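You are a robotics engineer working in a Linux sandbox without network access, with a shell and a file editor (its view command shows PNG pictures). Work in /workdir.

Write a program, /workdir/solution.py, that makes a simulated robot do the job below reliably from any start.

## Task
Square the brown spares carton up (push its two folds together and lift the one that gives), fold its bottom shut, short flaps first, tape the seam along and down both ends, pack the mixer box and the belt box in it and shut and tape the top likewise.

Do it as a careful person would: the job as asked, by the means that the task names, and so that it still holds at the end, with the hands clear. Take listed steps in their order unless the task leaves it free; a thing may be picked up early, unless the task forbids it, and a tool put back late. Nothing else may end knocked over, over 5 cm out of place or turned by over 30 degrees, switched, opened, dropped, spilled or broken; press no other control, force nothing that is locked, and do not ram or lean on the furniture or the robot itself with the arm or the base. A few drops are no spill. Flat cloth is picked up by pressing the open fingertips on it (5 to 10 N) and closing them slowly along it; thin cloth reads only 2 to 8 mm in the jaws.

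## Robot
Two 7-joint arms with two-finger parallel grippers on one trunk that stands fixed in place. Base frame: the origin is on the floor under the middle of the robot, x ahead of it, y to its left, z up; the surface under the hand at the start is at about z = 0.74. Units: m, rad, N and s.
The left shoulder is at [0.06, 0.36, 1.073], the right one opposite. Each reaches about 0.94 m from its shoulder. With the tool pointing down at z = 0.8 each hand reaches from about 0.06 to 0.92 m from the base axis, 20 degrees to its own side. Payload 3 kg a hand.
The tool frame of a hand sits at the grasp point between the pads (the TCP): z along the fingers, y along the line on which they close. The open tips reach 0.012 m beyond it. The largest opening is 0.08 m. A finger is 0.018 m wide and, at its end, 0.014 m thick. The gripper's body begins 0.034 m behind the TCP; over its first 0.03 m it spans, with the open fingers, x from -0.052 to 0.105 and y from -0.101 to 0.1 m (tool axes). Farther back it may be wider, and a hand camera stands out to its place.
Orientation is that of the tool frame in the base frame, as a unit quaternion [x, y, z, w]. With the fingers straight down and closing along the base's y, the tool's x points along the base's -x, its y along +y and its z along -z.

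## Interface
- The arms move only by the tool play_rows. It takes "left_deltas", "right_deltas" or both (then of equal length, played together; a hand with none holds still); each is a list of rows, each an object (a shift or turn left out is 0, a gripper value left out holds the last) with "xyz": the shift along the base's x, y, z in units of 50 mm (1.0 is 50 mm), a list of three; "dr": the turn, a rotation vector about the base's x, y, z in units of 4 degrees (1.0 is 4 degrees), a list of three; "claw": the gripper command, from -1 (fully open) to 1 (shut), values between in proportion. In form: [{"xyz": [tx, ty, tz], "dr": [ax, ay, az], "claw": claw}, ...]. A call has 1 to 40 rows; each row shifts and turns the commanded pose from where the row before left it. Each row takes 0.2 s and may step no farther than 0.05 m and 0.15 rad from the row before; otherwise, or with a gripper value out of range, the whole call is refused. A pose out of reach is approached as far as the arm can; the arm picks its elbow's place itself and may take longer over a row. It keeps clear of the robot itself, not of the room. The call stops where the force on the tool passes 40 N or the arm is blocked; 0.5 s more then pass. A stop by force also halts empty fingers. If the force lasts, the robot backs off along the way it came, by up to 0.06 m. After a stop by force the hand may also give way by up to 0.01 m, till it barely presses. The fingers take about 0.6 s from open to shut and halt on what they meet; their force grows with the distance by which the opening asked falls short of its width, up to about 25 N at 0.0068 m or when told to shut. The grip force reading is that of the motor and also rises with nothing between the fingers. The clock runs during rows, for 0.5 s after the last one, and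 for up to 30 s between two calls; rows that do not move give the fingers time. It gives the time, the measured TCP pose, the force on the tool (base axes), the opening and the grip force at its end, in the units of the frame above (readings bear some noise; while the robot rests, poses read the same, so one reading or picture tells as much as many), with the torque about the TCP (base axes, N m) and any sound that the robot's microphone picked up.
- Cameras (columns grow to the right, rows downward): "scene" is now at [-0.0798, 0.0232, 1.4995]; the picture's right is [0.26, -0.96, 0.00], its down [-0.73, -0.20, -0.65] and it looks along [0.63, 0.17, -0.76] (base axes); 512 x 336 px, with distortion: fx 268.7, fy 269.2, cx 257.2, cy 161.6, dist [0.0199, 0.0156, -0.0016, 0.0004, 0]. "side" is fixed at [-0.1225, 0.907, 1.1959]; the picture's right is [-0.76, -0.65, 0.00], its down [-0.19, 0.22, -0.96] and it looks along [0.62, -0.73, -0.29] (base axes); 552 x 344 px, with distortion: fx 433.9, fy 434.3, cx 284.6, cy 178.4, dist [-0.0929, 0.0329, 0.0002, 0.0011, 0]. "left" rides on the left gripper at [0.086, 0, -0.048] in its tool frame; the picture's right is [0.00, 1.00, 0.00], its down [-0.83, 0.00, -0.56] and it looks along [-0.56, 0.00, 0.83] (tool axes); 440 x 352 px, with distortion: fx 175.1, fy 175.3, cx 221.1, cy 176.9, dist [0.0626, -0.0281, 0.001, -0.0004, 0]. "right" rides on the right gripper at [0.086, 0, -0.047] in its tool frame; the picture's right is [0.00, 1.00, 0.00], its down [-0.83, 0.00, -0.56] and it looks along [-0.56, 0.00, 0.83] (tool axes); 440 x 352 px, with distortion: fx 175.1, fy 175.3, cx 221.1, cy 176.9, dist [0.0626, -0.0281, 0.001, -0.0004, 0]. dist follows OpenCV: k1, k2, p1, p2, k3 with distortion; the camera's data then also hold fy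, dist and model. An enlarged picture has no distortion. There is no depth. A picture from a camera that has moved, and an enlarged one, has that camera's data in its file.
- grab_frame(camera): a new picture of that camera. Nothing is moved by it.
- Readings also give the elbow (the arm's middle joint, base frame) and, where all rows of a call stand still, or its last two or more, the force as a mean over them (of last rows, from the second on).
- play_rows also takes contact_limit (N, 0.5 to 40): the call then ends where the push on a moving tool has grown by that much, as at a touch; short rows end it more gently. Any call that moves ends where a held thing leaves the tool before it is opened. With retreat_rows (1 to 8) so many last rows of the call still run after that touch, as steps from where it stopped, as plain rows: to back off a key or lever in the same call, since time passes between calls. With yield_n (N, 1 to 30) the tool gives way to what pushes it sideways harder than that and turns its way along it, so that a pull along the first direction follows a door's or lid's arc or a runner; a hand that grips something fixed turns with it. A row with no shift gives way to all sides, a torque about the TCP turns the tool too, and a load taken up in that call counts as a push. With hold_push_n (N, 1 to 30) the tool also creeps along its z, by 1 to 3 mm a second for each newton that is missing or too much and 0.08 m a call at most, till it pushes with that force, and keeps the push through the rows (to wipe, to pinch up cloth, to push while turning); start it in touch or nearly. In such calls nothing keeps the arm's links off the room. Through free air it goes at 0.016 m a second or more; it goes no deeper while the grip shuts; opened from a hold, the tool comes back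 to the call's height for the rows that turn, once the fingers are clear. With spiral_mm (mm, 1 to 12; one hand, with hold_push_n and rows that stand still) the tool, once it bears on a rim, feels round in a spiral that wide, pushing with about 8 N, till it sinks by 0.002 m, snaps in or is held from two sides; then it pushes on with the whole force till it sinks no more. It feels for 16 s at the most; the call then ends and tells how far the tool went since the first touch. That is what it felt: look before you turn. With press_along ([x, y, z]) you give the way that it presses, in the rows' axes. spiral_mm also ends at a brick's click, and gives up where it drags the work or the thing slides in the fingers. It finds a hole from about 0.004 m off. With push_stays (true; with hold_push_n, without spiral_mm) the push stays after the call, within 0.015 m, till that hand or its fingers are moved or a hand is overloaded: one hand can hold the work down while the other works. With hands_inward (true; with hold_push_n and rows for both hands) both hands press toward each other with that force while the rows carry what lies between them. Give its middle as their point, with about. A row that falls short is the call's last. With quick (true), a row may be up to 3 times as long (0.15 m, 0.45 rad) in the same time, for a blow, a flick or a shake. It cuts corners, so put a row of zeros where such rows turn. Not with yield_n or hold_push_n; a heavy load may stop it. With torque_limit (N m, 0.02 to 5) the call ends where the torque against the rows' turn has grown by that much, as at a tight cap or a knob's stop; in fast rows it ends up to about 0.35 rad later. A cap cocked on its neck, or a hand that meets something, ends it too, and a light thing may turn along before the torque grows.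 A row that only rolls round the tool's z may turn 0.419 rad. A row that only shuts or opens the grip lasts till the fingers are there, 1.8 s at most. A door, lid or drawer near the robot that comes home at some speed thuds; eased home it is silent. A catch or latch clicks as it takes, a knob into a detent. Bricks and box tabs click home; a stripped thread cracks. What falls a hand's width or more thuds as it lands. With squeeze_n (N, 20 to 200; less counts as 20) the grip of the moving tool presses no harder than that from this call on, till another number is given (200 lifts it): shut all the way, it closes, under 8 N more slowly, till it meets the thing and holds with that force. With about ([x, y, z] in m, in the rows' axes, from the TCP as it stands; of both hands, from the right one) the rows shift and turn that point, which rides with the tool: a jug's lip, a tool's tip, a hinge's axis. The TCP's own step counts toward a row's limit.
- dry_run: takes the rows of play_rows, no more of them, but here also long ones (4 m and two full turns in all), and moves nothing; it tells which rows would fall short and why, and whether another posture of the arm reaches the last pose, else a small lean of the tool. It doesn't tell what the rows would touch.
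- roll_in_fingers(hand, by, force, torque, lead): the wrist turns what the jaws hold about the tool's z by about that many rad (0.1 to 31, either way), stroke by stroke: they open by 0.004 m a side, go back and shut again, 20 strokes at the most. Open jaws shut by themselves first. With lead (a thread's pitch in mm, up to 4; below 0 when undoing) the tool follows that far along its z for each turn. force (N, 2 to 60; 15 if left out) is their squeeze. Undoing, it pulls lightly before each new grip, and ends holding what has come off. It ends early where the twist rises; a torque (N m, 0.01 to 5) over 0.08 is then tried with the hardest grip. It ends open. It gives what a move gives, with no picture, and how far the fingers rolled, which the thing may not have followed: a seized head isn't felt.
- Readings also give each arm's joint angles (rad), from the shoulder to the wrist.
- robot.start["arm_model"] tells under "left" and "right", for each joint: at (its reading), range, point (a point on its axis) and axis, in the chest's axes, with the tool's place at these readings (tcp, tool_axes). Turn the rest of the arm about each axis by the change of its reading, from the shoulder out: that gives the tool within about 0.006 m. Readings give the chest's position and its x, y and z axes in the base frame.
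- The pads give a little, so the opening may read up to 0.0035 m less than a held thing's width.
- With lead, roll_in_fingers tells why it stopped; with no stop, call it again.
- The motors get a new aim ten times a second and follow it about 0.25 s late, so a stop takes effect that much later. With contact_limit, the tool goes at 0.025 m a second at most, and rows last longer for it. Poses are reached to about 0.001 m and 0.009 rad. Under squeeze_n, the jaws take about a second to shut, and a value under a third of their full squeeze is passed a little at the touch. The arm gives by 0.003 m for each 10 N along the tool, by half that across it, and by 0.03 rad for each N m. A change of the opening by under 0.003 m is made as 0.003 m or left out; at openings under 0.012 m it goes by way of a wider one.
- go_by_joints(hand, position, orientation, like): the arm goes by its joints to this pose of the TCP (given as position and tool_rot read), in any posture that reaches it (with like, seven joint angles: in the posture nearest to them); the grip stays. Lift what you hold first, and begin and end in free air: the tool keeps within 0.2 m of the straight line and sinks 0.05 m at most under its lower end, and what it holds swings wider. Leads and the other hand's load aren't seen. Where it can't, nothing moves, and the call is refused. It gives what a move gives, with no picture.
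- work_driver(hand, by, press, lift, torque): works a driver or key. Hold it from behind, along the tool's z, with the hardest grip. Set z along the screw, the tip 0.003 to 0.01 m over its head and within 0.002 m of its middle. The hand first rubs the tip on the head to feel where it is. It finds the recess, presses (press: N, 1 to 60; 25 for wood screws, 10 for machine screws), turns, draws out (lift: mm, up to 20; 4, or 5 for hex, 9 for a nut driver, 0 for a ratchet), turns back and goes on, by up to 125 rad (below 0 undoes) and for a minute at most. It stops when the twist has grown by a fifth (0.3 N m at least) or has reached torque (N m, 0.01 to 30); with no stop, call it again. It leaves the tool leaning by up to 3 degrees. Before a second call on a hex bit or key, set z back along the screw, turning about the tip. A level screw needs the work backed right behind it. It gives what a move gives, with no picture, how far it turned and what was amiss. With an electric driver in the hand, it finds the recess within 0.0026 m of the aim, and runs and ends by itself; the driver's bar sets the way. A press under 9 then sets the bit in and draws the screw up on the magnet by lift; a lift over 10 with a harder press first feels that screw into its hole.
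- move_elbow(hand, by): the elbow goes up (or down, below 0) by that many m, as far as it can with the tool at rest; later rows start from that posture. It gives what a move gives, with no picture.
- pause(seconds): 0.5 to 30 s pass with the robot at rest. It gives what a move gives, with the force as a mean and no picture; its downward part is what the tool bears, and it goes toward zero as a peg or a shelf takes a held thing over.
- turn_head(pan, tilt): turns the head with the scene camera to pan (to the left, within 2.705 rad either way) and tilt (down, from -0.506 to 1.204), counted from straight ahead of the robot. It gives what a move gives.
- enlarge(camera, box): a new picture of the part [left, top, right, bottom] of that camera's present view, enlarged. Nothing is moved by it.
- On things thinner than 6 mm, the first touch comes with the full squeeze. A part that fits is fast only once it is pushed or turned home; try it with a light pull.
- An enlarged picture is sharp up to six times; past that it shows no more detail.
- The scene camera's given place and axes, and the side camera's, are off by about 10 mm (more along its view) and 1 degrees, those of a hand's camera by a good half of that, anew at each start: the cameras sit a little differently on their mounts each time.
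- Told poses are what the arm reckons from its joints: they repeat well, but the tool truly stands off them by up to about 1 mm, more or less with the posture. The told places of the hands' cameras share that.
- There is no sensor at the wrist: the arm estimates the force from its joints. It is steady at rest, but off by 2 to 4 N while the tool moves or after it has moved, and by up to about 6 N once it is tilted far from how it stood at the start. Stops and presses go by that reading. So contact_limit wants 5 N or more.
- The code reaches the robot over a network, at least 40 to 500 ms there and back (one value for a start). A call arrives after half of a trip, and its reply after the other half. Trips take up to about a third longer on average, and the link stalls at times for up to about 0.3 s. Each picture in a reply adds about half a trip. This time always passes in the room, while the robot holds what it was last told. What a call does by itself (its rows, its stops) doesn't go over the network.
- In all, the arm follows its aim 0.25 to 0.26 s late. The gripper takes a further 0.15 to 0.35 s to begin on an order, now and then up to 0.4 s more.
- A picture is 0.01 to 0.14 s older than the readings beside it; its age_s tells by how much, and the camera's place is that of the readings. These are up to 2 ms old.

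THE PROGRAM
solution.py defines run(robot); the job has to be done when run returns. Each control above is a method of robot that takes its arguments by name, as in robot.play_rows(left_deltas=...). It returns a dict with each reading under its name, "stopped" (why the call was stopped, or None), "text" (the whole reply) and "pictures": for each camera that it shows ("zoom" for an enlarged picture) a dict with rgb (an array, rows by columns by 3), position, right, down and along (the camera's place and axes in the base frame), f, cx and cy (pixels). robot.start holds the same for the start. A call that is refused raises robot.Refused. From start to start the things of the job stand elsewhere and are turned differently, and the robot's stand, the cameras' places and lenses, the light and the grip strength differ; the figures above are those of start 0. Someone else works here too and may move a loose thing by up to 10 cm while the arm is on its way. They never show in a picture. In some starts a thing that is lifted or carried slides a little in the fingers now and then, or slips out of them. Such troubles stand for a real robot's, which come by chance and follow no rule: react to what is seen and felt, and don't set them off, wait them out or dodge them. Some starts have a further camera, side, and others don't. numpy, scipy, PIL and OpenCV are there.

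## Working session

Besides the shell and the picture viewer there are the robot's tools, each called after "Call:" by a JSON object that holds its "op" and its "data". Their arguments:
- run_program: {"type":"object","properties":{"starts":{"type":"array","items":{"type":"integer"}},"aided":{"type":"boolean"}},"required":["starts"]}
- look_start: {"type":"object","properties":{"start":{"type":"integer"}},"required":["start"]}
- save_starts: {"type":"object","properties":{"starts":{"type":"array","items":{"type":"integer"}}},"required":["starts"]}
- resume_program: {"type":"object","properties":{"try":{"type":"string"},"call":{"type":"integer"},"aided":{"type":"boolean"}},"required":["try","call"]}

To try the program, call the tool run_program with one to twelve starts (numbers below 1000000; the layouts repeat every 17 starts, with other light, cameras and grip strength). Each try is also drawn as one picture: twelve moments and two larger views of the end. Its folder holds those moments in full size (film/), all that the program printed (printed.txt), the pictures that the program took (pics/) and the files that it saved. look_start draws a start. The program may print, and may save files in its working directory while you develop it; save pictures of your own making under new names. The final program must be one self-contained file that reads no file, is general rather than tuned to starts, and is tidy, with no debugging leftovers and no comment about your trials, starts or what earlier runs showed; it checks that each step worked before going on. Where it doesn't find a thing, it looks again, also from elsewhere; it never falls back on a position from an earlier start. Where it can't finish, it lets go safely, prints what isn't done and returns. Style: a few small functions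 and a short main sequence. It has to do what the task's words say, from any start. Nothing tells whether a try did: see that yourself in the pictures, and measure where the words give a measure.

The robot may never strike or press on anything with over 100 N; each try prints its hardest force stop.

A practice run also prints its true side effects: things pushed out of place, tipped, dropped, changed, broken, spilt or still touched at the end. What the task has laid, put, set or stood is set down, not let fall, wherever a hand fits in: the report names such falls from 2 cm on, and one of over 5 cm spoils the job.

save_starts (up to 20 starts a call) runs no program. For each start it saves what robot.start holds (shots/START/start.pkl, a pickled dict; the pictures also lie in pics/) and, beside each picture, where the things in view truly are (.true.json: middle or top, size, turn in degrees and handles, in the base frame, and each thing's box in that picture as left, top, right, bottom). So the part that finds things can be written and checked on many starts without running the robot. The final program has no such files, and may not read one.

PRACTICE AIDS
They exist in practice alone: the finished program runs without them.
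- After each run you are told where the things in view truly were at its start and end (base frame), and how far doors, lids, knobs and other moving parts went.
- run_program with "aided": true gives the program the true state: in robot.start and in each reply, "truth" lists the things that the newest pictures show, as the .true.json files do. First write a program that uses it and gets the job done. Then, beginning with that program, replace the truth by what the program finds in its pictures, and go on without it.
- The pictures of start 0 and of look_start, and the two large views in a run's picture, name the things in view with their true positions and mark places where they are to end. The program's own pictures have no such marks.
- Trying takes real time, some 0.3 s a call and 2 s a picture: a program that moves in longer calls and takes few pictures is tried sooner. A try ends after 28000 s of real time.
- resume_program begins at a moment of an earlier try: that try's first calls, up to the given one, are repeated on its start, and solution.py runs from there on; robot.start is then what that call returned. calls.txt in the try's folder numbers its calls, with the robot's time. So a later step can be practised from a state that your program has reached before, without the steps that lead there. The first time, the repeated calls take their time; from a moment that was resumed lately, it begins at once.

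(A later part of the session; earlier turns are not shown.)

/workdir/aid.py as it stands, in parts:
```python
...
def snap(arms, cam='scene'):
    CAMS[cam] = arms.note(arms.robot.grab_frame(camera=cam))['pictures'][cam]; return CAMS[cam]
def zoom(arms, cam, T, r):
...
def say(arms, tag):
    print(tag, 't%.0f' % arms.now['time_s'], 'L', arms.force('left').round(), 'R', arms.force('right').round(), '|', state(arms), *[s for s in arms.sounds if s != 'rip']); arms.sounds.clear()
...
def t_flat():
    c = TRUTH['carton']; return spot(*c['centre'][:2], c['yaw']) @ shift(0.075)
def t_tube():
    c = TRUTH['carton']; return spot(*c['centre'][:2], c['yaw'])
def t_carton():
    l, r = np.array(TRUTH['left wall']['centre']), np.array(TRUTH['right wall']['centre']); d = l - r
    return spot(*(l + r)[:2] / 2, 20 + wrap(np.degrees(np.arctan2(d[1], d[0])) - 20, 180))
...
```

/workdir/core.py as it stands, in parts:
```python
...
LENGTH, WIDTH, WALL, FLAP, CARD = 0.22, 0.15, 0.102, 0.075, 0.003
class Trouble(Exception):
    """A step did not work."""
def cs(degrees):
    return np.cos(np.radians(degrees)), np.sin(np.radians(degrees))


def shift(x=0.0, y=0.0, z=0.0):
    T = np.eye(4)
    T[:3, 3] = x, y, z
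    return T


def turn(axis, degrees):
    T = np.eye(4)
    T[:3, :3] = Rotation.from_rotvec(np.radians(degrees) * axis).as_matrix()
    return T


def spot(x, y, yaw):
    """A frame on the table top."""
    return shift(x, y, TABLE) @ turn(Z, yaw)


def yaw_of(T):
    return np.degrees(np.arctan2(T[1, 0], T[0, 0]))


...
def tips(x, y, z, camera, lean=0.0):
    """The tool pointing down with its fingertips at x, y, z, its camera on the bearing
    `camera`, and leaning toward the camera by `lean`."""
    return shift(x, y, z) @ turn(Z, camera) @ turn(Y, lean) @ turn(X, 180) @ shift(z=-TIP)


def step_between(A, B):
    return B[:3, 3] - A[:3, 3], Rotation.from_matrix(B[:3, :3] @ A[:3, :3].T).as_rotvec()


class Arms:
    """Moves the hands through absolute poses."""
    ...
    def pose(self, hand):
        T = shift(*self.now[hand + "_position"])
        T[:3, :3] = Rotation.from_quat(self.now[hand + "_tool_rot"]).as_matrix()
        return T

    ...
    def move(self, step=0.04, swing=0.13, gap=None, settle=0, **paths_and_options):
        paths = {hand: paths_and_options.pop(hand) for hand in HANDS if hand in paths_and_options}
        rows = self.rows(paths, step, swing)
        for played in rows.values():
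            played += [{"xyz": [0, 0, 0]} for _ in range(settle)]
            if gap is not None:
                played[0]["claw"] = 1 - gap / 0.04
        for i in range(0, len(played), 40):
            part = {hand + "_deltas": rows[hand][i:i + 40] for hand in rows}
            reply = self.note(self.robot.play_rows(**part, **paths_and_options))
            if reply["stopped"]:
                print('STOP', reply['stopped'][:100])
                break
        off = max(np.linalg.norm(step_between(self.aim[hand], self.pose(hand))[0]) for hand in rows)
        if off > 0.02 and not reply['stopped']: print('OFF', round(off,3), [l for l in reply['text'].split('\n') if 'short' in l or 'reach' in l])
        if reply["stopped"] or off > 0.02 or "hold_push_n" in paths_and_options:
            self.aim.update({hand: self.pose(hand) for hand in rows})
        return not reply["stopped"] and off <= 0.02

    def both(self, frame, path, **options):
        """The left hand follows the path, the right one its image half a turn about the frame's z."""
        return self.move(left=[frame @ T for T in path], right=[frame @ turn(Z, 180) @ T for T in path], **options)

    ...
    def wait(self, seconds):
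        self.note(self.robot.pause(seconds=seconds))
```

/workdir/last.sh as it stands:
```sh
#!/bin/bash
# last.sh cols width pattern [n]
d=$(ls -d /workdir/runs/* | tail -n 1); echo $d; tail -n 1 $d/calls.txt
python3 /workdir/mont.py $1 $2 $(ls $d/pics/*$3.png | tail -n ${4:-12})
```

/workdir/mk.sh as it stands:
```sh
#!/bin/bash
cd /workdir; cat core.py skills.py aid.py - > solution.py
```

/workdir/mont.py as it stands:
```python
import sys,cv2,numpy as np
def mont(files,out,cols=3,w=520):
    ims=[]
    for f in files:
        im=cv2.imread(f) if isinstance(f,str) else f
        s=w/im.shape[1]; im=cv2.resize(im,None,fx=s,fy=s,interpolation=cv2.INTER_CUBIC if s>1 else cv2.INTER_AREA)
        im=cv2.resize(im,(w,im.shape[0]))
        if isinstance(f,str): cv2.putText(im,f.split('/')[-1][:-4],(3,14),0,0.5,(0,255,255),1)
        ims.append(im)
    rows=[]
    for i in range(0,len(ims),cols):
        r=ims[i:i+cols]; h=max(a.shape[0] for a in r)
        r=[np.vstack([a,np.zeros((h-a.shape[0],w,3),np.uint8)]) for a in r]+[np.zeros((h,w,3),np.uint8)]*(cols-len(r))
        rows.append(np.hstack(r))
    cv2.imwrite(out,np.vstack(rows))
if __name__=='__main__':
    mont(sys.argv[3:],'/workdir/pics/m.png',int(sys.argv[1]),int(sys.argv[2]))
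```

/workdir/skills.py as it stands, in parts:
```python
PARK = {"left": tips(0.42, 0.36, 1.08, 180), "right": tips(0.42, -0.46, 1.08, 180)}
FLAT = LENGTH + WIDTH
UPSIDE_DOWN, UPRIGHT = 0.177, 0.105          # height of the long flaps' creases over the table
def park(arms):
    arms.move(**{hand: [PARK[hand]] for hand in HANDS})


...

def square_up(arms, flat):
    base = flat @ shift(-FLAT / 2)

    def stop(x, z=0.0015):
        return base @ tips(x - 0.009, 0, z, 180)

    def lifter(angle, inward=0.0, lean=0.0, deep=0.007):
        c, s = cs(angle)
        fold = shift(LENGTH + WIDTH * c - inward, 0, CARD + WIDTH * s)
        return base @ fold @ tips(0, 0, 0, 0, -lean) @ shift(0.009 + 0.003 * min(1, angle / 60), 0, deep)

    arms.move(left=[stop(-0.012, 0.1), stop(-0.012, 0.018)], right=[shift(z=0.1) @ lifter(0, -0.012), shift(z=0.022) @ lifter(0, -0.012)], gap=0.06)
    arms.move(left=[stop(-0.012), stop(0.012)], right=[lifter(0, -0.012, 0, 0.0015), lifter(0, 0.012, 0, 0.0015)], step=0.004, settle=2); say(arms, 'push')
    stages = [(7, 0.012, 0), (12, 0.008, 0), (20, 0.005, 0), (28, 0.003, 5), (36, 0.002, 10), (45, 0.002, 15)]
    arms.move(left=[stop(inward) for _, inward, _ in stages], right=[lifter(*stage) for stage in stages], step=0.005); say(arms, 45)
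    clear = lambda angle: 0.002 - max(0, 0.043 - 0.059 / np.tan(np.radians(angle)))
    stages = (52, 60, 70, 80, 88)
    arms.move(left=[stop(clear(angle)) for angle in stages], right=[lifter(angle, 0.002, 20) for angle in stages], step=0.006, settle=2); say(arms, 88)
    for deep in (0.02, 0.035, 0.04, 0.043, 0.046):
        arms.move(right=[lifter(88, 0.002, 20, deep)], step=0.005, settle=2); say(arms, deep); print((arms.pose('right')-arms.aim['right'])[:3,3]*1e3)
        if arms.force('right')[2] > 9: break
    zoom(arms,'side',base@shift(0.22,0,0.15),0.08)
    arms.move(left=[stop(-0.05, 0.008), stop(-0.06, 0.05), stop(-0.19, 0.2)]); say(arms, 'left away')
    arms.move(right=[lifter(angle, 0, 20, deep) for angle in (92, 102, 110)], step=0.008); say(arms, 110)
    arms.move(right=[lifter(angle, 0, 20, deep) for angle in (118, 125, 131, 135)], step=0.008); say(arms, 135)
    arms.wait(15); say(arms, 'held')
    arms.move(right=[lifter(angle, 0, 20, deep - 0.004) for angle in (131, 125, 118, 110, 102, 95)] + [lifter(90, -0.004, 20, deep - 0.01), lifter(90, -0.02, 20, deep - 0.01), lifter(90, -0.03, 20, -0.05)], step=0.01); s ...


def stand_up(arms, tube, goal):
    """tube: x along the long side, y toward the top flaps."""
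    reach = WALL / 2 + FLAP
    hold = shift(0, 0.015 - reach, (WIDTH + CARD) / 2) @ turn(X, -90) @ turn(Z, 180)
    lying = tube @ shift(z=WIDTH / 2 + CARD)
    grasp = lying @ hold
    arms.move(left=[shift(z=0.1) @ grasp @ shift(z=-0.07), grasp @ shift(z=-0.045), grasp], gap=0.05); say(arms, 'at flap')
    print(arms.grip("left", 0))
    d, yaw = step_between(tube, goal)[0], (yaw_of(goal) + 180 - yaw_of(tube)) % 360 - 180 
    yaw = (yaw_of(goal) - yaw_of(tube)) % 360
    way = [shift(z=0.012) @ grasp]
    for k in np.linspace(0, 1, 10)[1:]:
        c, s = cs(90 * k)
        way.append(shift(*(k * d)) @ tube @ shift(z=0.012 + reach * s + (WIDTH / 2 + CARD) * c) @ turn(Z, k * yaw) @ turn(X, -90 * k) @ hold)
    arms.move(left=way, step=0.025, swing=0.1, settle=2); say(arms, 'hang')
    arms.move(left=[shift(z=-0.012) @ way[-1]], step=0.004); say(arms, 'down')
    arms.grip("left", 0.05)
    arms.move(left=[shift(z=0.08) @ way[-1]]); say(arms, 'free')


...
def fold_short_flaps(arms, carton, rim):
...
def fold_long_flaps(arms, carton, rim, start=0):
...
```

Call:
{"op": "resume_program", "data": {"try": "025_start1", "call": 6, "aided": true}}

```text
start 1: the program ran to its end; ended at 70 s after 13 calls; force stops 0; side effects: none; picture: runs/027_start1/film.png
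truly, at the start (base frame, m): brown spares carton middle [0.585, -0.035, 0.742], turned -90.0 degrees; mixer box middle [0.559, 0.243, 0.759], turned 63.0 degrees; brown spares carton inside top [0.54, -0.035, 0.818], turned -90.0 degrees; belt box middle [0.736, 0.246, 0.757], turned 80.0 degrees; brown spares carton back wall middle [0.585, -0.185, 0.751], turned to 178.0 degrees (shut 90.0, open 0.0); brown spares carton back top flap middle [0.674, -0.185, 0.751], turned to 0.0 degrees (shut 90.0, open 0.0); brown spares carton right wall middle [0.585, -0.22, 0.744], turned to 2.0 degrees (shut 90.0, open 0.0); brown spares carton right top flap middle [0.67, -0.22, 0.744], turned to -0.0 degrees (shut 90.0, open 0.0); brown spares carton back bottom flap middle [0.496, -0.185, 0.751], turned to 0.0 degrees (shut 90.0, open 0.0); brown spares carton front top flap middle [0.674, -0.035, 0.742], turned to 0.0 degrees (shut 90.0, open 0.0); brown spares carton left wall middle [0.585, 0.0, 0.748], turned to 2.0 degrees (shut 90.0, open 0.0); brown spares carton right bottom flap middle [0.5, -0.22, 0.744], turned to -0.0 degrees (shut 90.0, open 0.0); brown spares carton left top flap middle [0.67, 0.0, 0.748], turned to 0.0 degrees (shut 90.0, open 0.0); brown spares carton front bottom flap middle [0.496, -0.035, 0.742], turned to 0.0 degrees (shut 90.0, open 0.0); brown spares carton left bottom flap middle [0.5, 0.0, 0.748], turned to 0.0 degrees (shut 90.0, open 0.0); red tape gun middle [0.619, -0.436, 0.769], turned 10.0 degrees
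truly, at the end (base frame, m): brown spares carton middle [0.571, -0.008, 0.742], turned -90.0 degrees; mixer box middle [0.559, 0.243, 0.759], turned 63.0 degrees; brown spares carton inside top [0.526, -0.008, 0.818], turned -90.0 degrees; belt box middle [0.736, 0.246, 0.757], turned 80.0 degrees; brown spares carton right wall middle [0.571, -0.12, 0.819], turned to 89.6 degrees (shut 90.0, open 0.0); brown spares carton right bottom flap middle [0.487, -0.121, 0.818], turned to 0.0 degrees (shut 90.0, open 0.0); brown spares carton back wall middle [0.571, -0.009, 0.895], turned to 90.4 degrees (shut 90.0, open 0.0); brown spares carton right top flap middle [0.656, -0.12, 0.818], turned to 0.0 degrees (shut 90.0, open 0.0); brown spares carton back bottom flap middle [0.482, -0.009, 0.895], turned to 0.0 degrees (shut 90.0, open 0.0); brown spares carton back top flap middle [0.66, -0.009, 0.895], turned to 0.0 degrees (shut 90.0, open 0.0); brown spares carton left wall middle [0.57, 0.103, 0.819], turned to 89.6 degrees (shut 90.0, open 0.0); brown spares carton left top flap middle [0.655, 0.104, 0.819], turned to -0.0 degrees (shut 90.0, open 0.0); brown spares carton left bottom flap middle [0.486, 0.103, 0.819], turned to -0.0 degrees (shut 90.0, open 0.0); brown spares carton front bottom flap middle [0.482, -0.009, 0.742], turned to 0.1 degrees (shut 90.0, open 0.0); brown spares carton front top flap middle [0.66, -0.008, 0.742], turned to 0.2 degrees (shut 90.0, open 0.0); red tape gun middle [0.619, -0.436, 0.769], turned 10.0 degrees
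truly, parts that move: brown spares carton back wall turns from 90 (shut) to 0 (open) degrees: 178 at the start, 46.8 to 178 on the way, 90.4 at the end; brown spares carton back top flap turns from 90 (shut) to 0 (open) degrees: 0 at the start, 0 to 0 on the way, 0 at the end; brown spares carton right wall turns from 90 (shut) to 0 (open) degrees: 2 at the start, 2 to 133.2 on the way, 89.6 at the end; brown spares carton right top flap turns from 90 (shut) to 0 (open) degrees: -0 at the start, -0 to -0 on the way, 0 at the end; brown spares carton back bottom flap turns from 90 (shut) to 0 (open) degrees: 0 at the start, 0 to 0 on the way, 0 at the end; brown spares carton front top flap turns from 90 (shut) to 0 (open) degrees: 0 at the start, 0 to 0.3 on the way, 0.2 at the end; brown spares carton left wall turns from 90 (shut) to 0 (open) degrees: 2 at the start, 2 to 133.2 on the way, 89.6 at the end; brown spares carton right bottom flap turns from 90 (shut) to 0 (open) degrees: -0 at the start, -0 to -0 on the way, 0 at the end
push t22 L [-4. 29.  7.] R [  1. -27.   1.] | lw=2 [0.572, -0.035, 0.742] y-90 t0
45 t28 L [-0.  6.  0.] R [ 1. -6.  0.] | lw=45 [0.572, -0.037, 0.742] y-90 t0
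88 t34 L [1. 5. 5.] R [ 1. -4.  1.] | lw=89 [0.572, -0.04, 0.742] y-90 t0
0.02 t36 L [0. 7. 2.] R [ 1. -3.  6.] | lw=90 [0.572, -0.04, 0.742] y-90 t0
[ 0.3   -1.753  2.505]
0.035 t38 L [0. 5. 1.] R [-7. -3. 36.] | lw=89 [0.572, -0.04, 0.742] y-90 t0
[ 0.5    0.978 15.5  ]
left away t42 L [-1.  1.  1.] R [-6. -1. 35.] | lw=89 [0.572, -0.04, 0.742] y-90 t0
110 t44 L [-0. -2.  1.] R [ 1. -1.  2.] | lw=109 [0.571, -0.032, 0.742] y-90 t0
135 t47 L [-0.  0.  1.] R [ 2. -0.  2.] | lw=133 [0.571, -0.008, 0.742] y-90 t0
held t63 L [-0.  0.  1.] R [ 1. -0.  1.] | lw=133 [0.571, -0.008, 0.742] y-90 t0
done t69 L [-2. -1.  2.] R [ 1. -0. -1.] | lw=89 [0.571, -0.008, 0.742] y-90 t0
```

```bash
cd /workdir; ./last.sh 1 900 zoom
```

```text
/workdir/runs/027_start1
19 69.3 s play_rows
```

View /workdir/pics/m.png

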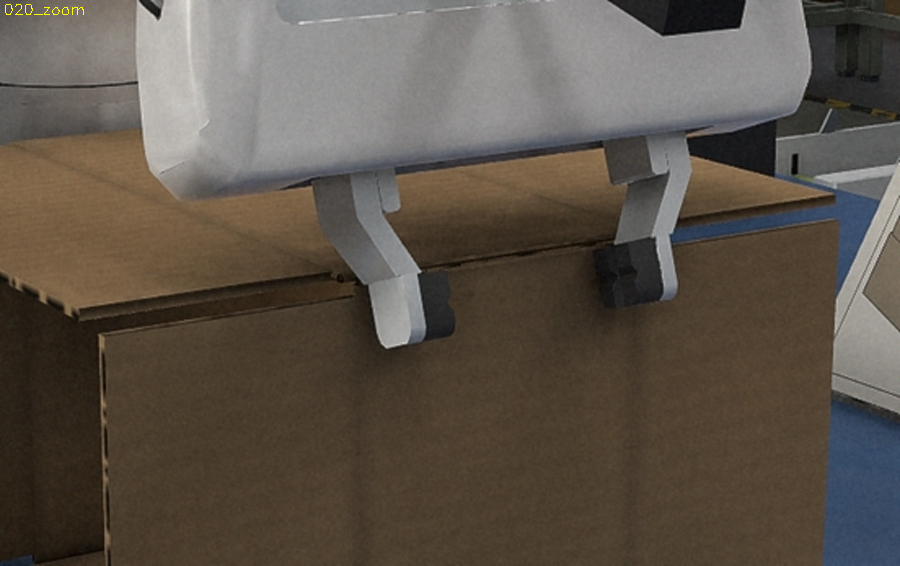

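```bash
cd /workdir; python3 - <<'E'
s=open('skills.py').read()
a=s.index('def square_up'); b=s.index('def stand_up')
new='''def square_up(arms, flat):
    base = flat @ shift(-FLAT / 2)
    fold = lambda angle: base @ shift(LENGTH + WIDTH * cs(angle)[0], 0, CARD + WIDTH * cs(angle)[1])

    def stop(inward, z=0.0015):
        return base @ tips(inward - 0.009, 0, z, 180)

    def behind(angle):
        return stop(0.002 - max(0, 0.043 - 0.059 / np.tan(np.radians(angle))))

    def lifter(angle, inward, up=0.0):
        return fold(angle) @ tips(0.009 - inward + 0.003 * min(1, angle / 60), 0, up + (0.007 if angle else 0.0015) - 0.014 * (angle > 0) - 0.003 * (angle == 0), 0)

    def cradle(angle, up, out=0.0):
        c, s = cs(angle)
        down = 0.05 * cs(25)[1] - up
        return fold(angle) @ shift(CARD + out - down * min(c / s, 0.466), 0, CARD - down) @ turn(Y, 25) @ tips(-0.025, 0, 0, 270)

    def lifter(angle, inward=0.0, lean=0.0, up=0.0):
        return fold(angle) @ tips(-inward, 0, up, 0, -lean) @ shift(0.009 + 0.003 * min(1, angle / 60), 0, 0.007 if angle else 0.0015)

    arms.move(left=[stop(-0.012, 0.1), stop(-0.012, 0.018)], right=[lifter(0, -0.012, 0, 0.1), lifter(0, -0.012, 0, 0.017)], gap=0.06)
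    arms.move(left=[stop(-0.012), stop(0.012)], right=[lifter(0, -0.012), lifter(0, 0.012)], step=0.004, settle=2); say(arms, 'push')
    stages = [(7, 0.012), (12, 0.008), (20, 0.005), (28, 0.003), (36, 0.002), (45, 0.002)]
    arms.move(left=[stop(inward) for _, inward in stages], right=[lifter(*stage) for stage in stages], step=0.005); say(arms, 45)
    stages = (52, 60, 70, 80, 90)
    arms.move(left=[behind(angle) for angle in stages], right=[lifter(angle, 0.002) for angle in stages], step=0.006, settle=2); say(arms, 90)
    arms.wait(8); say(arms, 'held')
    arms.move(right=[lifter(angle) for angle in (80, 70, 60, 50)] + [lifter(45, -0.02), lifter(45, -0.02, 0, 0.05)], step=0.012); say(arms, 'back')
    arms.move(left=[behind(45)], right=[cradle(45, 0.07, 0.02), cradle(45, 0.012, 0.02)], gap=0.05); say(arms, 'cradle')
    stages = (45, 52, 60, 70, 80, 90)
    arms.move(left=[behind(angle) for angle in stages], right=[cradle(angle, 0.012 if angle < 90 else 0.006) for angle in stages], step=0.008); say(arms, 90)
    arms.move(right=[cradle(90, -0.004)], step=0.004, settle=2); say(arms, 'pressed')
    zoom(arms,'side',base@shift(0.22,0,0.15),0.08)
    arms.move(left=[stop(-0.05, 0.008), stop(-0.06, 0.05), stop(-0.19, 0.2)]); say(arms, 'left away')
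    arms.move(right=[cradle(angle, -0.004) for angle in (98, 105, 112)], step=0.008); say(arms, 112)
    arms.move(right=[cradle(angle, -0.003) for angle in (118, 125, 130, 134)], step=0.008); say(arms, 134)
    arms.wait(15); say(arms, 'held')
    arms.move(right=[cradle(angle, -0.002) for angle in (130, 125, 118, 110, 102, 95)] + [cradle(90, 0.003, 0.005), cradle(90, 0.08, 0.02)], step=0.01); say(arms, 'done')


'''
open('skills.py','w').write(s[:a]+new+s[b:])
E
./mk.sh <<'E'
def run(robot):
    arms=Arms(robot); snap(arms,'side')
    square_up(arms, t_flat())
E
```

```text
(no output)
```

Call:
{"op": "resume_program", "data": {"try": "025_start1", "call": 6, "aided": true}}

```text
start 1: the program ran to its end; ended at 87 s after 16 calls; force stops 0; side effects: none; picture: runs/028_start1/film.png
truly, at the start (base frame, m): brown spares carton middle [0.585, -0.035, 0.742], turned -90.0 degrees; mixer box middle [0.559, 0.243, 0.759], turned 63.0 degrees; brown spares carton inside top [0.54, -0.035, 0.818], turned -90.0 degrees; belt box middle [0.736, 0.246, 0.757], turned 80.0 degrees; brown spares carton back wall middle [0.585, -0.185, 0.751], turned to 178.0 degrees (shut 90.0, open 0.0); brown spares carton back top flap middle [0.674, -0.185, 0.751], turned to 0.0 degrees (shut 90.0, open 0.0); brown spares carton right wall middle [0.585, -0.22, 0.744], turned to 2.0 degrees (shut 90.0, open 0.0); brown spares carton right top flap middle [0.67, -0.22, 0.744], turned to -0.0 degrees (shut 90.0, open 0.0); brown spares carton back bottom flap middle [0.496, -0.185, 0.751], turned to 0.0 degrees (shut 90.0, open 0.0); brown spares carton front top flap middle [0.674, -0.035, 0.742], turned to 0.0 degrees (shut 90.0, open 0.0); brown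 spares carton left wall middle [0.585, 0.0, 0.748], turned to 2.0 degrees (shut 90.0, open 0.0); brown spares carton right bottom flap middle [0.5, -0.22, 0.744], turned to -0.0 degrees (shut 90.0, open 0.0); brown spares carton left top flap middle [0.67, 0.0, 0.748], turned to 0.0 degrees (shut 90.0, open 0.0); brown spares carton front bottom flap middle [0.496, -0.035, 0.742], turned to 0.0 degrees (shut 90.0, open 0.0); brown spares carton left bottom flap middle [0.5, 0.0, 0.748], turned to 0.0 degrees (shut 90.0, open 0.0); red tape gun middle [0.619, -0.436, 0.769], turned 10.0 degrees
truly, at the end (base frame, m): brown spares carton middle [0.571, -0.039, 0.742], turned -90.0 degrees; mixer box middle [0.559, 0.243, 0.759], turned 63.0 degrees; brown spares carton inside top [0.526, -0.039, 0.818], turned -90.0 degrees; belt box middle [0.736, 0.246, 0.757], turned 80.0 degrees; brown spares carton back wall middle [0.571, -0.168, 0.821], turned to 149.8 degrees (shut 90.0, open 0.0); brown spares carton back bottom flap middle [0.482, -0.168, 0.821], turned to 0.0 degrees (shut 90.0, open 0.0); brown spares carton back top flap middle [0.66, -0.168, 0.821], turned to 0.0 degrees (shut 90.0, open 0.0); brown spares carton right wall middle [0.571, -0.215, 0.78], turned to 30.2 degrees (shut 90.0, open 0.0); brown spares carton right bottom flap middle [0.486, -0.214, 0.78], turned to 0.0 degrees (shut 90.0, open 0.0); brown spares carton right top flap middle [0.656, -0.214, 0.78], turned to 0.0 degrees (shut 90.0, open 0.0); brown spares carton left wall middle [0.571, 0.008, 0.783], turned to 30.2 degrees (shut 90.0, open 0.0); brown spares carton left bottom flap middle [0.486, 0.007, 0.783], turned to 0.0 degrees (shut 90.0, open 0.0); brown spares carton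 left top flap middle [0.656, 0.008, 0.783], turned to 0.0 degrees (shut 90.0, open 0.0); brown spares carton front bottom flap middle [0.482, -0.039, 0.742], turned to 0.1 degrees (shut 90.0, open 0.0); brown spares carton front top flap middle [0.66, -0.038, 0.742], turned to 0.0 degrees (shut 90.0, open 0.0); red tape gun middle [0.619, -0.436, 0.769], turned 10.0 degrees
truly, parts that move: brown spares carton back wall turns from 90 (shut) to 0 (open) degrees: 178 at the start, 92.8 to 178 on the way, 149.8 at the end; brown spares carton back top flap turns from 90 (shut) to 0 (open) degrees: 0 at the start, 0 to 0 on the way, 0 at the end; brown spares carton right wall turns from 90 (shut) to 0 (open) degrees: 2 at the start, 2 to 87.2 on the way, 30.2 at the end; brown spares carton right top flap turns from 90 (shut) to 0 (open) degrees: -0 at the start, -0 to -0 on the way, 0 at the end; brown spares carton back bottom flap turns from 90 (shut) to 0 (open) degrees: 0 at the start, 0 to 0 on the way, 0 at the end; brown spares carton front top flap turns from 90 (shut) to 0 (open) degrees: 0 at the start, 0 to 0.1 on the way, 0 at the end; brown spares carton left wall turns from 90 (shut) to 0 (open) degrees: 2 at the start, 2 to 87.2 on the way, 30.2 at the end; brown spares carton right bottom flap turns from 90 (shut) to 0 (open) degrees: -0 at the start, -0 to -0 on the way, 0 at the end
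push t22 L [-2. 28.  7.] R [ -0. -27.   1.] | lw=2 [0.573, -0.035, 0.742] y-90 t0
45 t28 L [-0.  8.  2.] R [ 0. -7.  0.] | lw=45 [0.573, -0.036, 0.742] y-90 t0
90 t34 L [1. 5. 4.] R [ 1. -6. -0.] | lw=87 [0.572, -0.039, 0.751] y-90 t5
held t43 L [0. 5. 5.] R [ 1. -6.  1.] | lw=86 [0.572, -0.04, 0.753] y-90 t6
back t48 L [-0. -0.  1.] R [ 2. -1. -0.] | lw=36 [0.571, -0.007, 0.742] y-90 t0
cradle t52 L [-2.  0.  1.] R [ 0. -1.  1.] | lw=31 [0.571, -0.039, 0.742] y-90 t0
90 t57 L [-0. -1.  2.] R [-0. -1.  1.] | lw=31 [0.571, -0.039, 0.742] y-90 t0
pressed t58 L [-0. -1.  2.] R [ 0. -2.  1.] | lw=31 [0.571, -0.039, 0.742] y-90 t0
left away t62 L [ 1. -1.  1.] R [-0. -2.  1.] | lw=31 [0.571, -0.039, 0.742] y-90 t0
112 t64 L [ 1. -0. -0.] R [ 1. -2.  1.] | lw=31 [0.571, -0.039, 0.742] y-90 t0
134 t66 L [ 1.  0. -1.] R [-0. -1.  1.] | lw=30 [0.571, -0.039, 0.742] y-90 t0
held t82 L [ 1.  0. -1.] R [ 0. -1.  1.] | lw=30 [0.571, -0.039, 0.742] y-90 t0
done t87 L [ 1. -1.  0.] R [ 0. -1. -0.] | lw=30 [0.571, -0.039, 0.742] y-90 t0
```

```bash
cd /workdir; python3 - <<'E'
s=open('skills.py').read()
a=s.index('def square_up'); b=s.index('def stand_up')
new='''def square_up(arms, flat):
    base = flat @ shift(-FLAT / 2)

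    def stop(inward, z=0.0015):
        return base @ tips(inward - 0.009, 0, z, 180)

    def behind(angle):
        return stop(0.002 - max(0, 0.043 - 0.059 / np.tan(np.radians(angle))))

    def lifter(angle, inward=0.0, lean=0.0, press=0.0):
        c, s = cs(angle)
        fold = shift(LENGTH + (WIDTH - press) * c - inward, 0, CARD + (WIDTH - press) * s)
        return base @ fold @ tips(0, 0, 0, 0, -lean) @ shift(0.009 + 0.003 * min(1, angle / 60), 0, 0.007 if angle else 0.0015)

    beside = lifter(0, -0.012)
    arms.move(left=[stop(-0.012, 0.1), stop(-0.012, 0.018)], right=[shift(z=0.1) @ beside, shift(z=0.017) @ beside], gap=0.06)
    arms.move(left=[stop(-0.012), stop(0.012)], right=[beside, lifter(0, 0.012)], step=0.004, settle=2); say(arms, 'push')
    stages = [(7, 0.012, 0), (12, 0.008, 0), (20, 0.005, 0), (28, 0.003, 5), (36, 0.002, 10), (45, 0.002, 15)]
    arms.move(left=[stop(inward) for _, inward, _ in stages], right=[lifter(*stage) for stage in stages], step=0.005); say(arms, 45)
    stages = [(52, 20, 0), (60, 25, 0), (70, 32, 0), (80, 40, 0.001), (85, 45, 0.002), (90, 45, 0.004)]
    arms.move(left=[behind(angle) for angle, _, _ in stages], right=[lifter(angle, 0.002, lean, press) for angle, lean, press in stages], step=0.006, settle=2); say(arms, 90)
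    arms.move(left=[stop(-0.05, 0.008), stop(-0.07, 0.03), stop(-0.19, 0.15)]); say(arms, 'left away')
    arms.wait(10); say(arms, 'test wait')
    arms.move(right=[lifter(angle, 0, 45, 0.005) for angle in (95, 102, 110)], step=0.008); say(arms, 110)
    arms.move(right=[lifter(angle, 0, 45, 0.005) for angle in (118, 125, 131, 135)], step=0.008); say(arms, 135)
    arms.wait(15); say(arms, 'held')
    back = [(131, 0.005), (125, 0.005), (118, 0.004), (110, 0.003), (102, 0.002), (95, 0), (90, -0.004), (88, -0.02), (88, -0.08)]
    arms.move(right=[lifter(angle, min(0, press / 2), 45, press) for angle, press in back], step=0.01); say(arms, 'done')


'''
open('skills.py','w').write(s[:a]+new+s[b:])
E
./mk.sh <<'E'
def run(robot):
    arms=Arms(robot); snap(arms,'side')
    square_up(arms, t_flat())
    print(arms.now['left_joint angles'], arms.now['right_joint angles'])
E
```

```text
(no output)
```

Call:
{"op": "resume_program", "data": {"try": "025_start1", "call": 6, "aided": true}}

```text
start 1: the program ran to its end; ended at 75 s after 11 calls; force stops 0; side effects: none; picture: runs/029_start1/film.png
truly, at the start (base frame, m): brown spares carton middle [0.585, -0.035, 0.742], turned -90.0 degrees; mixer box middle [0.559, 0.243, 0.759], turned 63.0 degrees; brown spares carton inside top [0.54, -0.035, 0.818], turned -90.0 degrees; belt box middle [0.736, 0.246, 0.757], turned 80.0 degrees; brown spares carton back wall middle [0.585, -0.185, 0.751], turned to 178.0 degrees (shut 90.0, open 0.0); brown spares carton back top flap middle [0.674, -0.185, 0.751], turned to 0.0 degrees (shut 90.0, open 0.0); brown spares carton right wall middle [0.585, -0.22, 0.744], turned to 2.0 degrees (shut 90.0, open 0.0); brown spares carton right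 top flap middle [0.67, -0.22, 0.744], turned to -0.0 degrees (shut 90.0, open 0.0); brown spares carton back bottom flap middle [0.496, -0.185, 0.751], turned to 0.0 degrees (shut 90.0, open 0.0); brown spares carton front top flap middle [0.674, -0.035, 0.742], turned to 0.0 degrees (shut 90.0, open 0.0); brown spares carton left wall middle [0.585, 0.0, 0.748], turned to 2.0 degrees (shut 90.0, open 0.0); brown spares carton right bottom flap middle [0.5, -0.22, 0.744], turned to -0.0 degrees (shut 90.0, open 0.0); brown spares carton left top flap middle [0.67, 0.0, 0.748], turned to 0.0 degrees (shut 90.0, open 0.0); brown spares carton front bottom flap middle [0.496, -0.035, 0.742], turned to 0.0 degrees (shut 90.0, open 0.0); brown spares carton left bottom flap middle [0.5, 0.0, 0.748], turned to 0.0 degrees (shut 90.0, open 0.0); red tape gun middle [0.619, -0.436, 0.769], turned 10.0 degrees
truly, at the end (base frame, m): brown spares carton middle [0.573, -0.035, 0.742], turned -90.0 degrees; mixer box middle [0.559, 0.243, 0.759], turned 63.0 degrees; brown spares carton inside top [0.528, -0.035, 0.818], turned -90.0 degrees; belt box middle [0.736, 0.246, 0.757], turned 80.0 degrees; brown spares carton right wall middle [0.573, -0.143, 0.819], turned to 92.7 degrees (shut 90.0, open 0.0); brown spares carton back wall middle [0.573, -0.027, 0.895], turned to 87.3 degrees (shut 90.0, open 0.0); brown spares carton right bottom flap middle [0.488, -0.143, 0.818], turned to 0.0 degrees (shut 90.0, open 0.0); brown spares carton right top flap middle [0.658, -0.143, 0.818], turned to 0.0 degrees (shut 90.0, open 0.0); brown spares carton left wall middle [0.573, 0.081, 0.819], turned to 92.7 degrees (shut 90.0, open 0.0); brown spares carton back bottom flap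 middle [0.484, -0.027, 0.895], turned to 0.0 degrees (shut 90.0, open 0.0); brown spares carton back top flap middle [0.662, -0.027, 0.895], turned to 0.0 degrees (shut 90.0, open 0.0); brown spares carton left bottom flap middle [0.488, 0.081, 0.819], turned to -0.0 degrees (shut 90.0, open 0.0); brown spares carton left top flap middle [0.658, 0.081, 0.819], turned to -0.0 degrees (shut 90.0, open 0.0); brown spares carton front bottom flap middle [0.484, -0.035, 0.742], turned to 0.1 degrees (shut 90.0, open 0.0); brown spares carton front top flap middle [0.662, -0.035, 0.742], turned to 0.1 degrees (shut 90.0, open 0.0); red tape gun middle [0.619, -0.436, 0.769], turned 10.0 degrees
truly, parts that move: brown spares carton back wall turns from 90 (shut) to 0 (open) degrees: 178 at the start, 45 to 178 on the way, 87.3 at the end; brown spares carton back top flap turns from 90 (shut) to 0 (open) degrees: 0 at the start, 0 to 0 on the way, 0 at the end; brown spares carton right wall turns from 90 (shut) to 0 (open) degrees: 2 at the start, 2 to 135 on the way, 92.7 at the end; brown spares carton right top flap turns from 90 (shut) to 0 (open) degrees: -0 at the start, -0 to -0 on the way, 0 at the end; brown spares carton back bottom flap turns from 90 (shut) to 0 (open) degrees: 0 at the start, 0 to 0 on the way, 0 at the end; brown spares carton front top flap turns from 90 (shut) to 0 (open) degrees: 0 at the start, 0 to 0.1 on the way, 0.1 at the end; brown spares carton left wall turns from 90 (shut) to 0 (open) degrees: 2 at the start, 2 to 135 on the way, 92.7 at the end; brown spares carton right bottom flap turns from 90 (shut) to 0 (open) degrees: -0 at the start, -0 to -0 on the way, 0 at the end
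push t22 L [-2. 28.  7.] R [ -0. -27.   1.] | lw=2 [0.573, -0.035, 0.742] y-90 t0
45 t28 L [1. 6. 2.] R [ 1. -6. -1.] | lw=46 [0.572, -0.037, 0.742] y-90 t0
90 t34 L [1. 8. 6.] R [ 0. -4.  8.] | lw=91 [0.573, -0.038, 0.742] y-90 t0
left away t36 L [-1.  0.  2.] R [1. 0. 7.] | lw=92 [0.572, -0.038, 0.742] y-90 t0
test wait t47 L [-1.  0.  2.] R [1. 0. 7.] | lw=92 [0.572, -0.038, 0.742] y-90 t0
110 t50 L [-0.  2.  1.] R [2. 0. 3.] | lw=111 [0.572, -0.037, 0.742] y-90 t0
135 t53 L [-0.  2.  1.] R [2. 0. 2.] | lw=135 [0.573, -0.035, 0.742] y-90 t0
held t68 L [-0.  2.  1.] R [2. 1. 2.] | lw=135 [0.573, -0.035, 0.742] y-90 t0
done t75 L [-1.  1.  0.] R [ 2.  2. -0.] | lw=92 [0.573, -0.035, 0.742] y-90 t0
[-0.035, 0.182, 0.199, 2.328, -0.059, 0.635, -1.361] [0.93, 0.319, -0.442, 1.962, -0.555, 1.344, -0.831]
```

```bash
cd /workdir; python3 - <<'E'
s=open('skills.py').read()
s=s.replace("    arms.wait(10); say(arms, 'test wait')\n","").replace("(118, 125, 131, 135)","(118, 125, 130, 133)").replace("back = [(131, 0.005)","back = [(130, 0.005)")
s=s.replace("    d, yaw = step_between(tube, goal)[0], (yaw_of(goal) + 180 - yaw_of(tube)) % 360 - 180 \n    yaw = (yaw_of(goal) - yaw_of(tube)) % 360\n","    d, yaw = step_between(tube, goal)[0], (yaw_of(goal) - yaw_of(tube)) % 360\n")
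open('skills.py','w').write(s)
s=open('core.py').read()
old=s[s.index("            if reply[\"stopped\"]:\n                print('STOP'"):s.index("    def both")]
new='''            if reply["stopped"]:
                break
        off = max(np.linalg.norm(step_between(self.aim[hand], self.pose(hand))[0]) for hand in rows)
        short = "short" in reply["text"] and off > 0.004
        if reply["stopped"] or short or off > 0.02 or "hold_push_n" in paths_and_options:
            self.aim.update({hand: self.pose(hand) for hand in rows})
        if (reply["stopped"] and "contact_limit" not in paths_and_options) or short or (off > 0.02 and not reply["stopped"]):
            print(reply["text"][-900:])
            raise Trouble(reply["stopped"] or "a pose was out of reach")
        return not reply["stopped"]

'''
s=s.replace(old,new)
open('core.py','w').write(s)
s=open('aid.py').read()
s+='''def joints(arms): print('  q', np.array(arms.now['left_joint angles']).round(2), np.array(arms.now['right_joint angles']).round(2))
'''
open('aid.py','w').write(s)
E
./mk.sh <<'E'
def run(robot):
    arms=Arms(robot); snap(arms,'side'); joints(arms)
    arms.move(right=[PARK['right']]); joints(arms)
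    stand_up(arms,t_tube(),spot(0.55,-0.12,20)); joints(arms); park(arms); joints(arms); snap(arms); say(arms,'stood'); print(t_carton()[:3,3],yaw_of(t_carton()))
    fold_short_flaps(arms,t_carton(),UPSIDE_DOWN); joints(arms)
    fold_long_flaps(arms,t_carton(),UPSIDE_DOWN); joints(arms); park(arms); snap(arms); joints(arms)
E
tail -n 1 runs/029_start1/calls.txt
```

```text
17 74.7 s play_rows
```

Call:
{"op": "resume_program", "data": {"try": "029_start1", "call": 17, "aided": true}}

```text
start 1: the program crashed; ended at 105 s after 11 calls; force stops 0; side effects: none; picture: runs/030_start1/film.png
truly, at the start (base frame, m): brown spares carton middle [0.585, -0.035, 0.742], turned -90.0 degrees; mixer box middle [0.559, 0.243, 0.759], turned 63.0 degrees; brown spares carton inside top [0.54, -0.035, 0.818], turned -90.0 degrees; belt box middle [0.736, 0.246, 0.757], turned 80.0 degrees; brown spares carton back wall middle [0.585, -0.185, 0.751], turned to 178.0 degrees (shut 90.0, open 0.0); brown spares carton back top flap middle [0.674, -0.185, 0.751], turned to 0.0 degrees (shut 90.0, open 0.0); brown spares carton right wall middle [0.585, -0.22, 0.744], turned to 2.0 degrees (shut 90.0, open 0.0); brown spares carton right top flap middle [0.67, -0.22, 0.744], turned to -0.0 degrees (shut 90.0, open 0.0); brown spares carton back bottom flap middle [0.496, -0.185, 0.751], turned to 0.0 degrees (shut 90.0, open 0.0); brown spares carton front top flap middle [0.674, -0.035, 0.742], turned to 0.0 degrees (shut 90.0, open 0.0); brown spares carton left wall middle [0.585, 0.0, 0.748], turned to 2.0 degrees (shut 90.0, open 0.0); brown spares carton right bottom flap middle [0.5, -0.22, 0.744], turned to -0.0 degrees (shut 90.0,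 open 0.0); brown spares carton left top flap middle [0.67, 0.0, 0.748], turned to 0.0 degrees (shut 90.0, open 0.0); brown spares carton front bottom flap middle [0.496, -0.035, 0.742], turned to 0.0 degrees (shut 90.0, open 0.0); brown spares carton left bottom flap middle [0.5, 0.0, 0.748], turned to 0.0 degrees (shut 90.0, open 0.0); red tape gun middle [0.619, -0.436, 0.769], turned 10.0 degrees
truly, at the end (base frame, m): brown spares carton middle [0.564, -0.197, 0.866], turned 20.0 degrees; mixer box middle [0.559, 0.243, 0.759], turned 63.0 degrees; brown spares carton inside top [0.538, -0.125, 0.911], turned 20.0 degrees; belt box middle [0.736, 0.246, 0.757], turned 80.0 degrees; brown spares carton left bottom flap middle [0.435, -0.162, 0.951], turned to -0.0 degrees (shut 90.0, open 0.0); brown spares carton right bottom flap middle [0.646, -0.086, 0.951], turned to 0.0 degrees (shut 90.0, open 0.0); brown spares carton left wall middle [0.435, -0.162, 0.866], turned to 87.8 degrees (shut 90.0, open 0.0); brown spares carton right wall middle [0.645, -0.086, 0.866], turned to 87.8 degrees (shut 90.0, open 0.0); brown spares carton back bottom flap middle [0.517, -0.051, 0.955], turned to 0.1 degrees (shut 90.0, open 0.0); brown spares carton front bottom flap middle [0.564, -0.197, 0.955], turned to 0.1 degrees (shut 90.0, open 0.0); brown spares carton back wall middle [0.517, -0.051, 0.866], turned to 92.2 degrees (shut 90.0, open 0.0); brown spares carton left top flap middle [0.435, -0.162, 0.782], turned to -0.0 degrees (shut 90.0, open 0.0); brown spares carton right top flap middle [0.646, -0.086, 0.782], turned to 0.0 degrees (shut 90.0, open 0.0); brown spares carton back top flap middle [0.517, -0.051, 0.778], turned to 0.0 degrees (shut 90.0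, open 0.0); brown spares carton front top flap middle [0.564, -0.197, 0.778], turned to 0.7 degrees (shut 90.0, open 0.0); leaflet middle [0.999, -0.11, 0.873], turned -90.0 degrees
truly, parts that move: brown spares carton back wall turns from 90 (shut) to 0 (open) degrees: 178 at the start, 45 to 178 on the way, 92.2 at the end; brown spares carton back top flap turns from 90 (shut) to 0 (open) degrees: 0 at the start, 0 to 0 on the way, 0 at the end; brown spares carton right wall turns from 90 (shut) to 0 (open) degrees: 2 at the start, 2 to 135 on the way, 87.8 at the end; brown spares carton right top flap turns from 90 (shut) to 0 (open) degrees: -0 at the start, -0 to -0 on the way, 0 at the end; brown spares carton back bottom flap turns from 90 (shut) to 0 (open) degrees: 0 at the start, -2.5 to 0.1 on the way, 0.1 at the end; brown spares carton front top flap turns from 90 (shut) to 0 (open) degrees: 0 at the start, 0 to 0.7 on the way, 0.7 at the end; brown spares carton left wall turns from 90 (shut) to 0 (open) degrees: 2 at the start, 2 to 135 on the way, 87.8 at the end; brown spares carton right bottom flap turns from 90 (shut) to 0 (open) degrees: -0 at the start, -0 to -0 on the way, 0 at the end
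. -1. -0.] | lw=92 [0.573, -0.035, 0.742] y-90 t0
0.0031
hang t92 L [-1.  1.  1.] R [ 0. -1. -0.] | Bb=-2 lw=87 [0.563, -0.194, 0.871] y20 t87
down t94 L [-0. -0.  3.] R [-0. -1. -0.] | lw=87 [0.564, -0.197, 0.867] y20 t90
free t97 L [-1. -1.  0.] R [ 0. -1.  0.] | lw=87 [0.564, -0.197, 0.866] y20 t90
  q [-0.07  0.32  0.88  1.79 -0.26  1.16  1.24] [ 0.49 -0.71 -0.66  2.54 -0.44  1.24  0.11]
  q [-0.34 -0.64  0.3   2.6   0.2   1.17 -0.18] [ 0.49 -0.71 -0.66  2.54 -0.44  1.24  0.11]
stood t100 L [ 1. -1.  1.] R [ 1. -1.  1.] | lw=87 [0.564, -0.197, 0.866] y20 t90
[ 0.54  -0.124  0.74 ] 19.895431334765647
ue: [-0.12, 0.01, -0.02]
left_finger_gap: 0.0797
left_finger_force: 0.1
left_joint angles: [0.367, 1.08, 0.506, 0.492, -0.272, 1.73, -0.557]
left_elbow: [0.3382, 0.2099, 1.1582]
left hand out of reach, approached as far as the arm can: row 15 (row 15: the arm is stretched; short by 0.023 m and 0.052 rad)
right_position: [0.3636, -0.1892, 1.0357]
right_tool_rot: [0.816, -0.569, 0.061, -0.086]
right_force: [0.9, -0.9, 0.9]
right_wrist_torque: [-0.02, -0.05, 0.07]
right_finger_gap: 0.0799
right_finger_force: 0.0
right_joint angles: [1.126, -0.846, -0.621, 2.84, -0.654, 0.93, -0.918]
right_elbow: [0.021, -0.5542, 1.333]
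left joints allow a turn about the tool's z of: [3.142, -2.618]
right joints allow a turn about the tool's z of: [4.363, -3.142]
chest position: [0.0, -0.0001, 1.0731]
chest axes: [[1.0, 0.0, 0.0001], [0.0, 1.0, 0.0001], [-0.0001, -0.0001, 1.0]]
head pan, tilt: [0.033, 0.815]
Traceback (most recent call last):
  File "solution.py", line 361, in run
    fold_short_flaps(arms,t_carton(),UPSIDE_DOWN); joints(arms)
    ~~~~~~~~~~~~~~~~^^^^^^^^^^^^^^^^^^^^^^^^^^^^^
  File "solution.py", line 201, in fold_short_flaps
    arms.both(carton, [straddle(0, 0.02, 0.08)], gap=0.08)
    ~~~~~~~~~^^^^^^^^^^^^^^^^^^^^^^^^^^^^^^^^^^^^^^^^^^^^^
  File "solution.py", line 110, in both
    return self.move(left=[frame @ T for T in path], right=[frame @ turn(Z, 180) @ T for T in path], **options)
           ~~~~~~~~~^^^^^^^^^^^^^^^^^^^^^^^^^^^^^^^^^^^^^^^^^^^^^^^^^^^^^^^^^^^^^^^^^^^^^^^^^^^^^^^^^^^^^^^^^^^
  File "solution.py", line 105, in move
    raise Trouble(reply["stopped"] or "a pose was out of reach")
<run_path>.Trouble: a pose was out of reach
```

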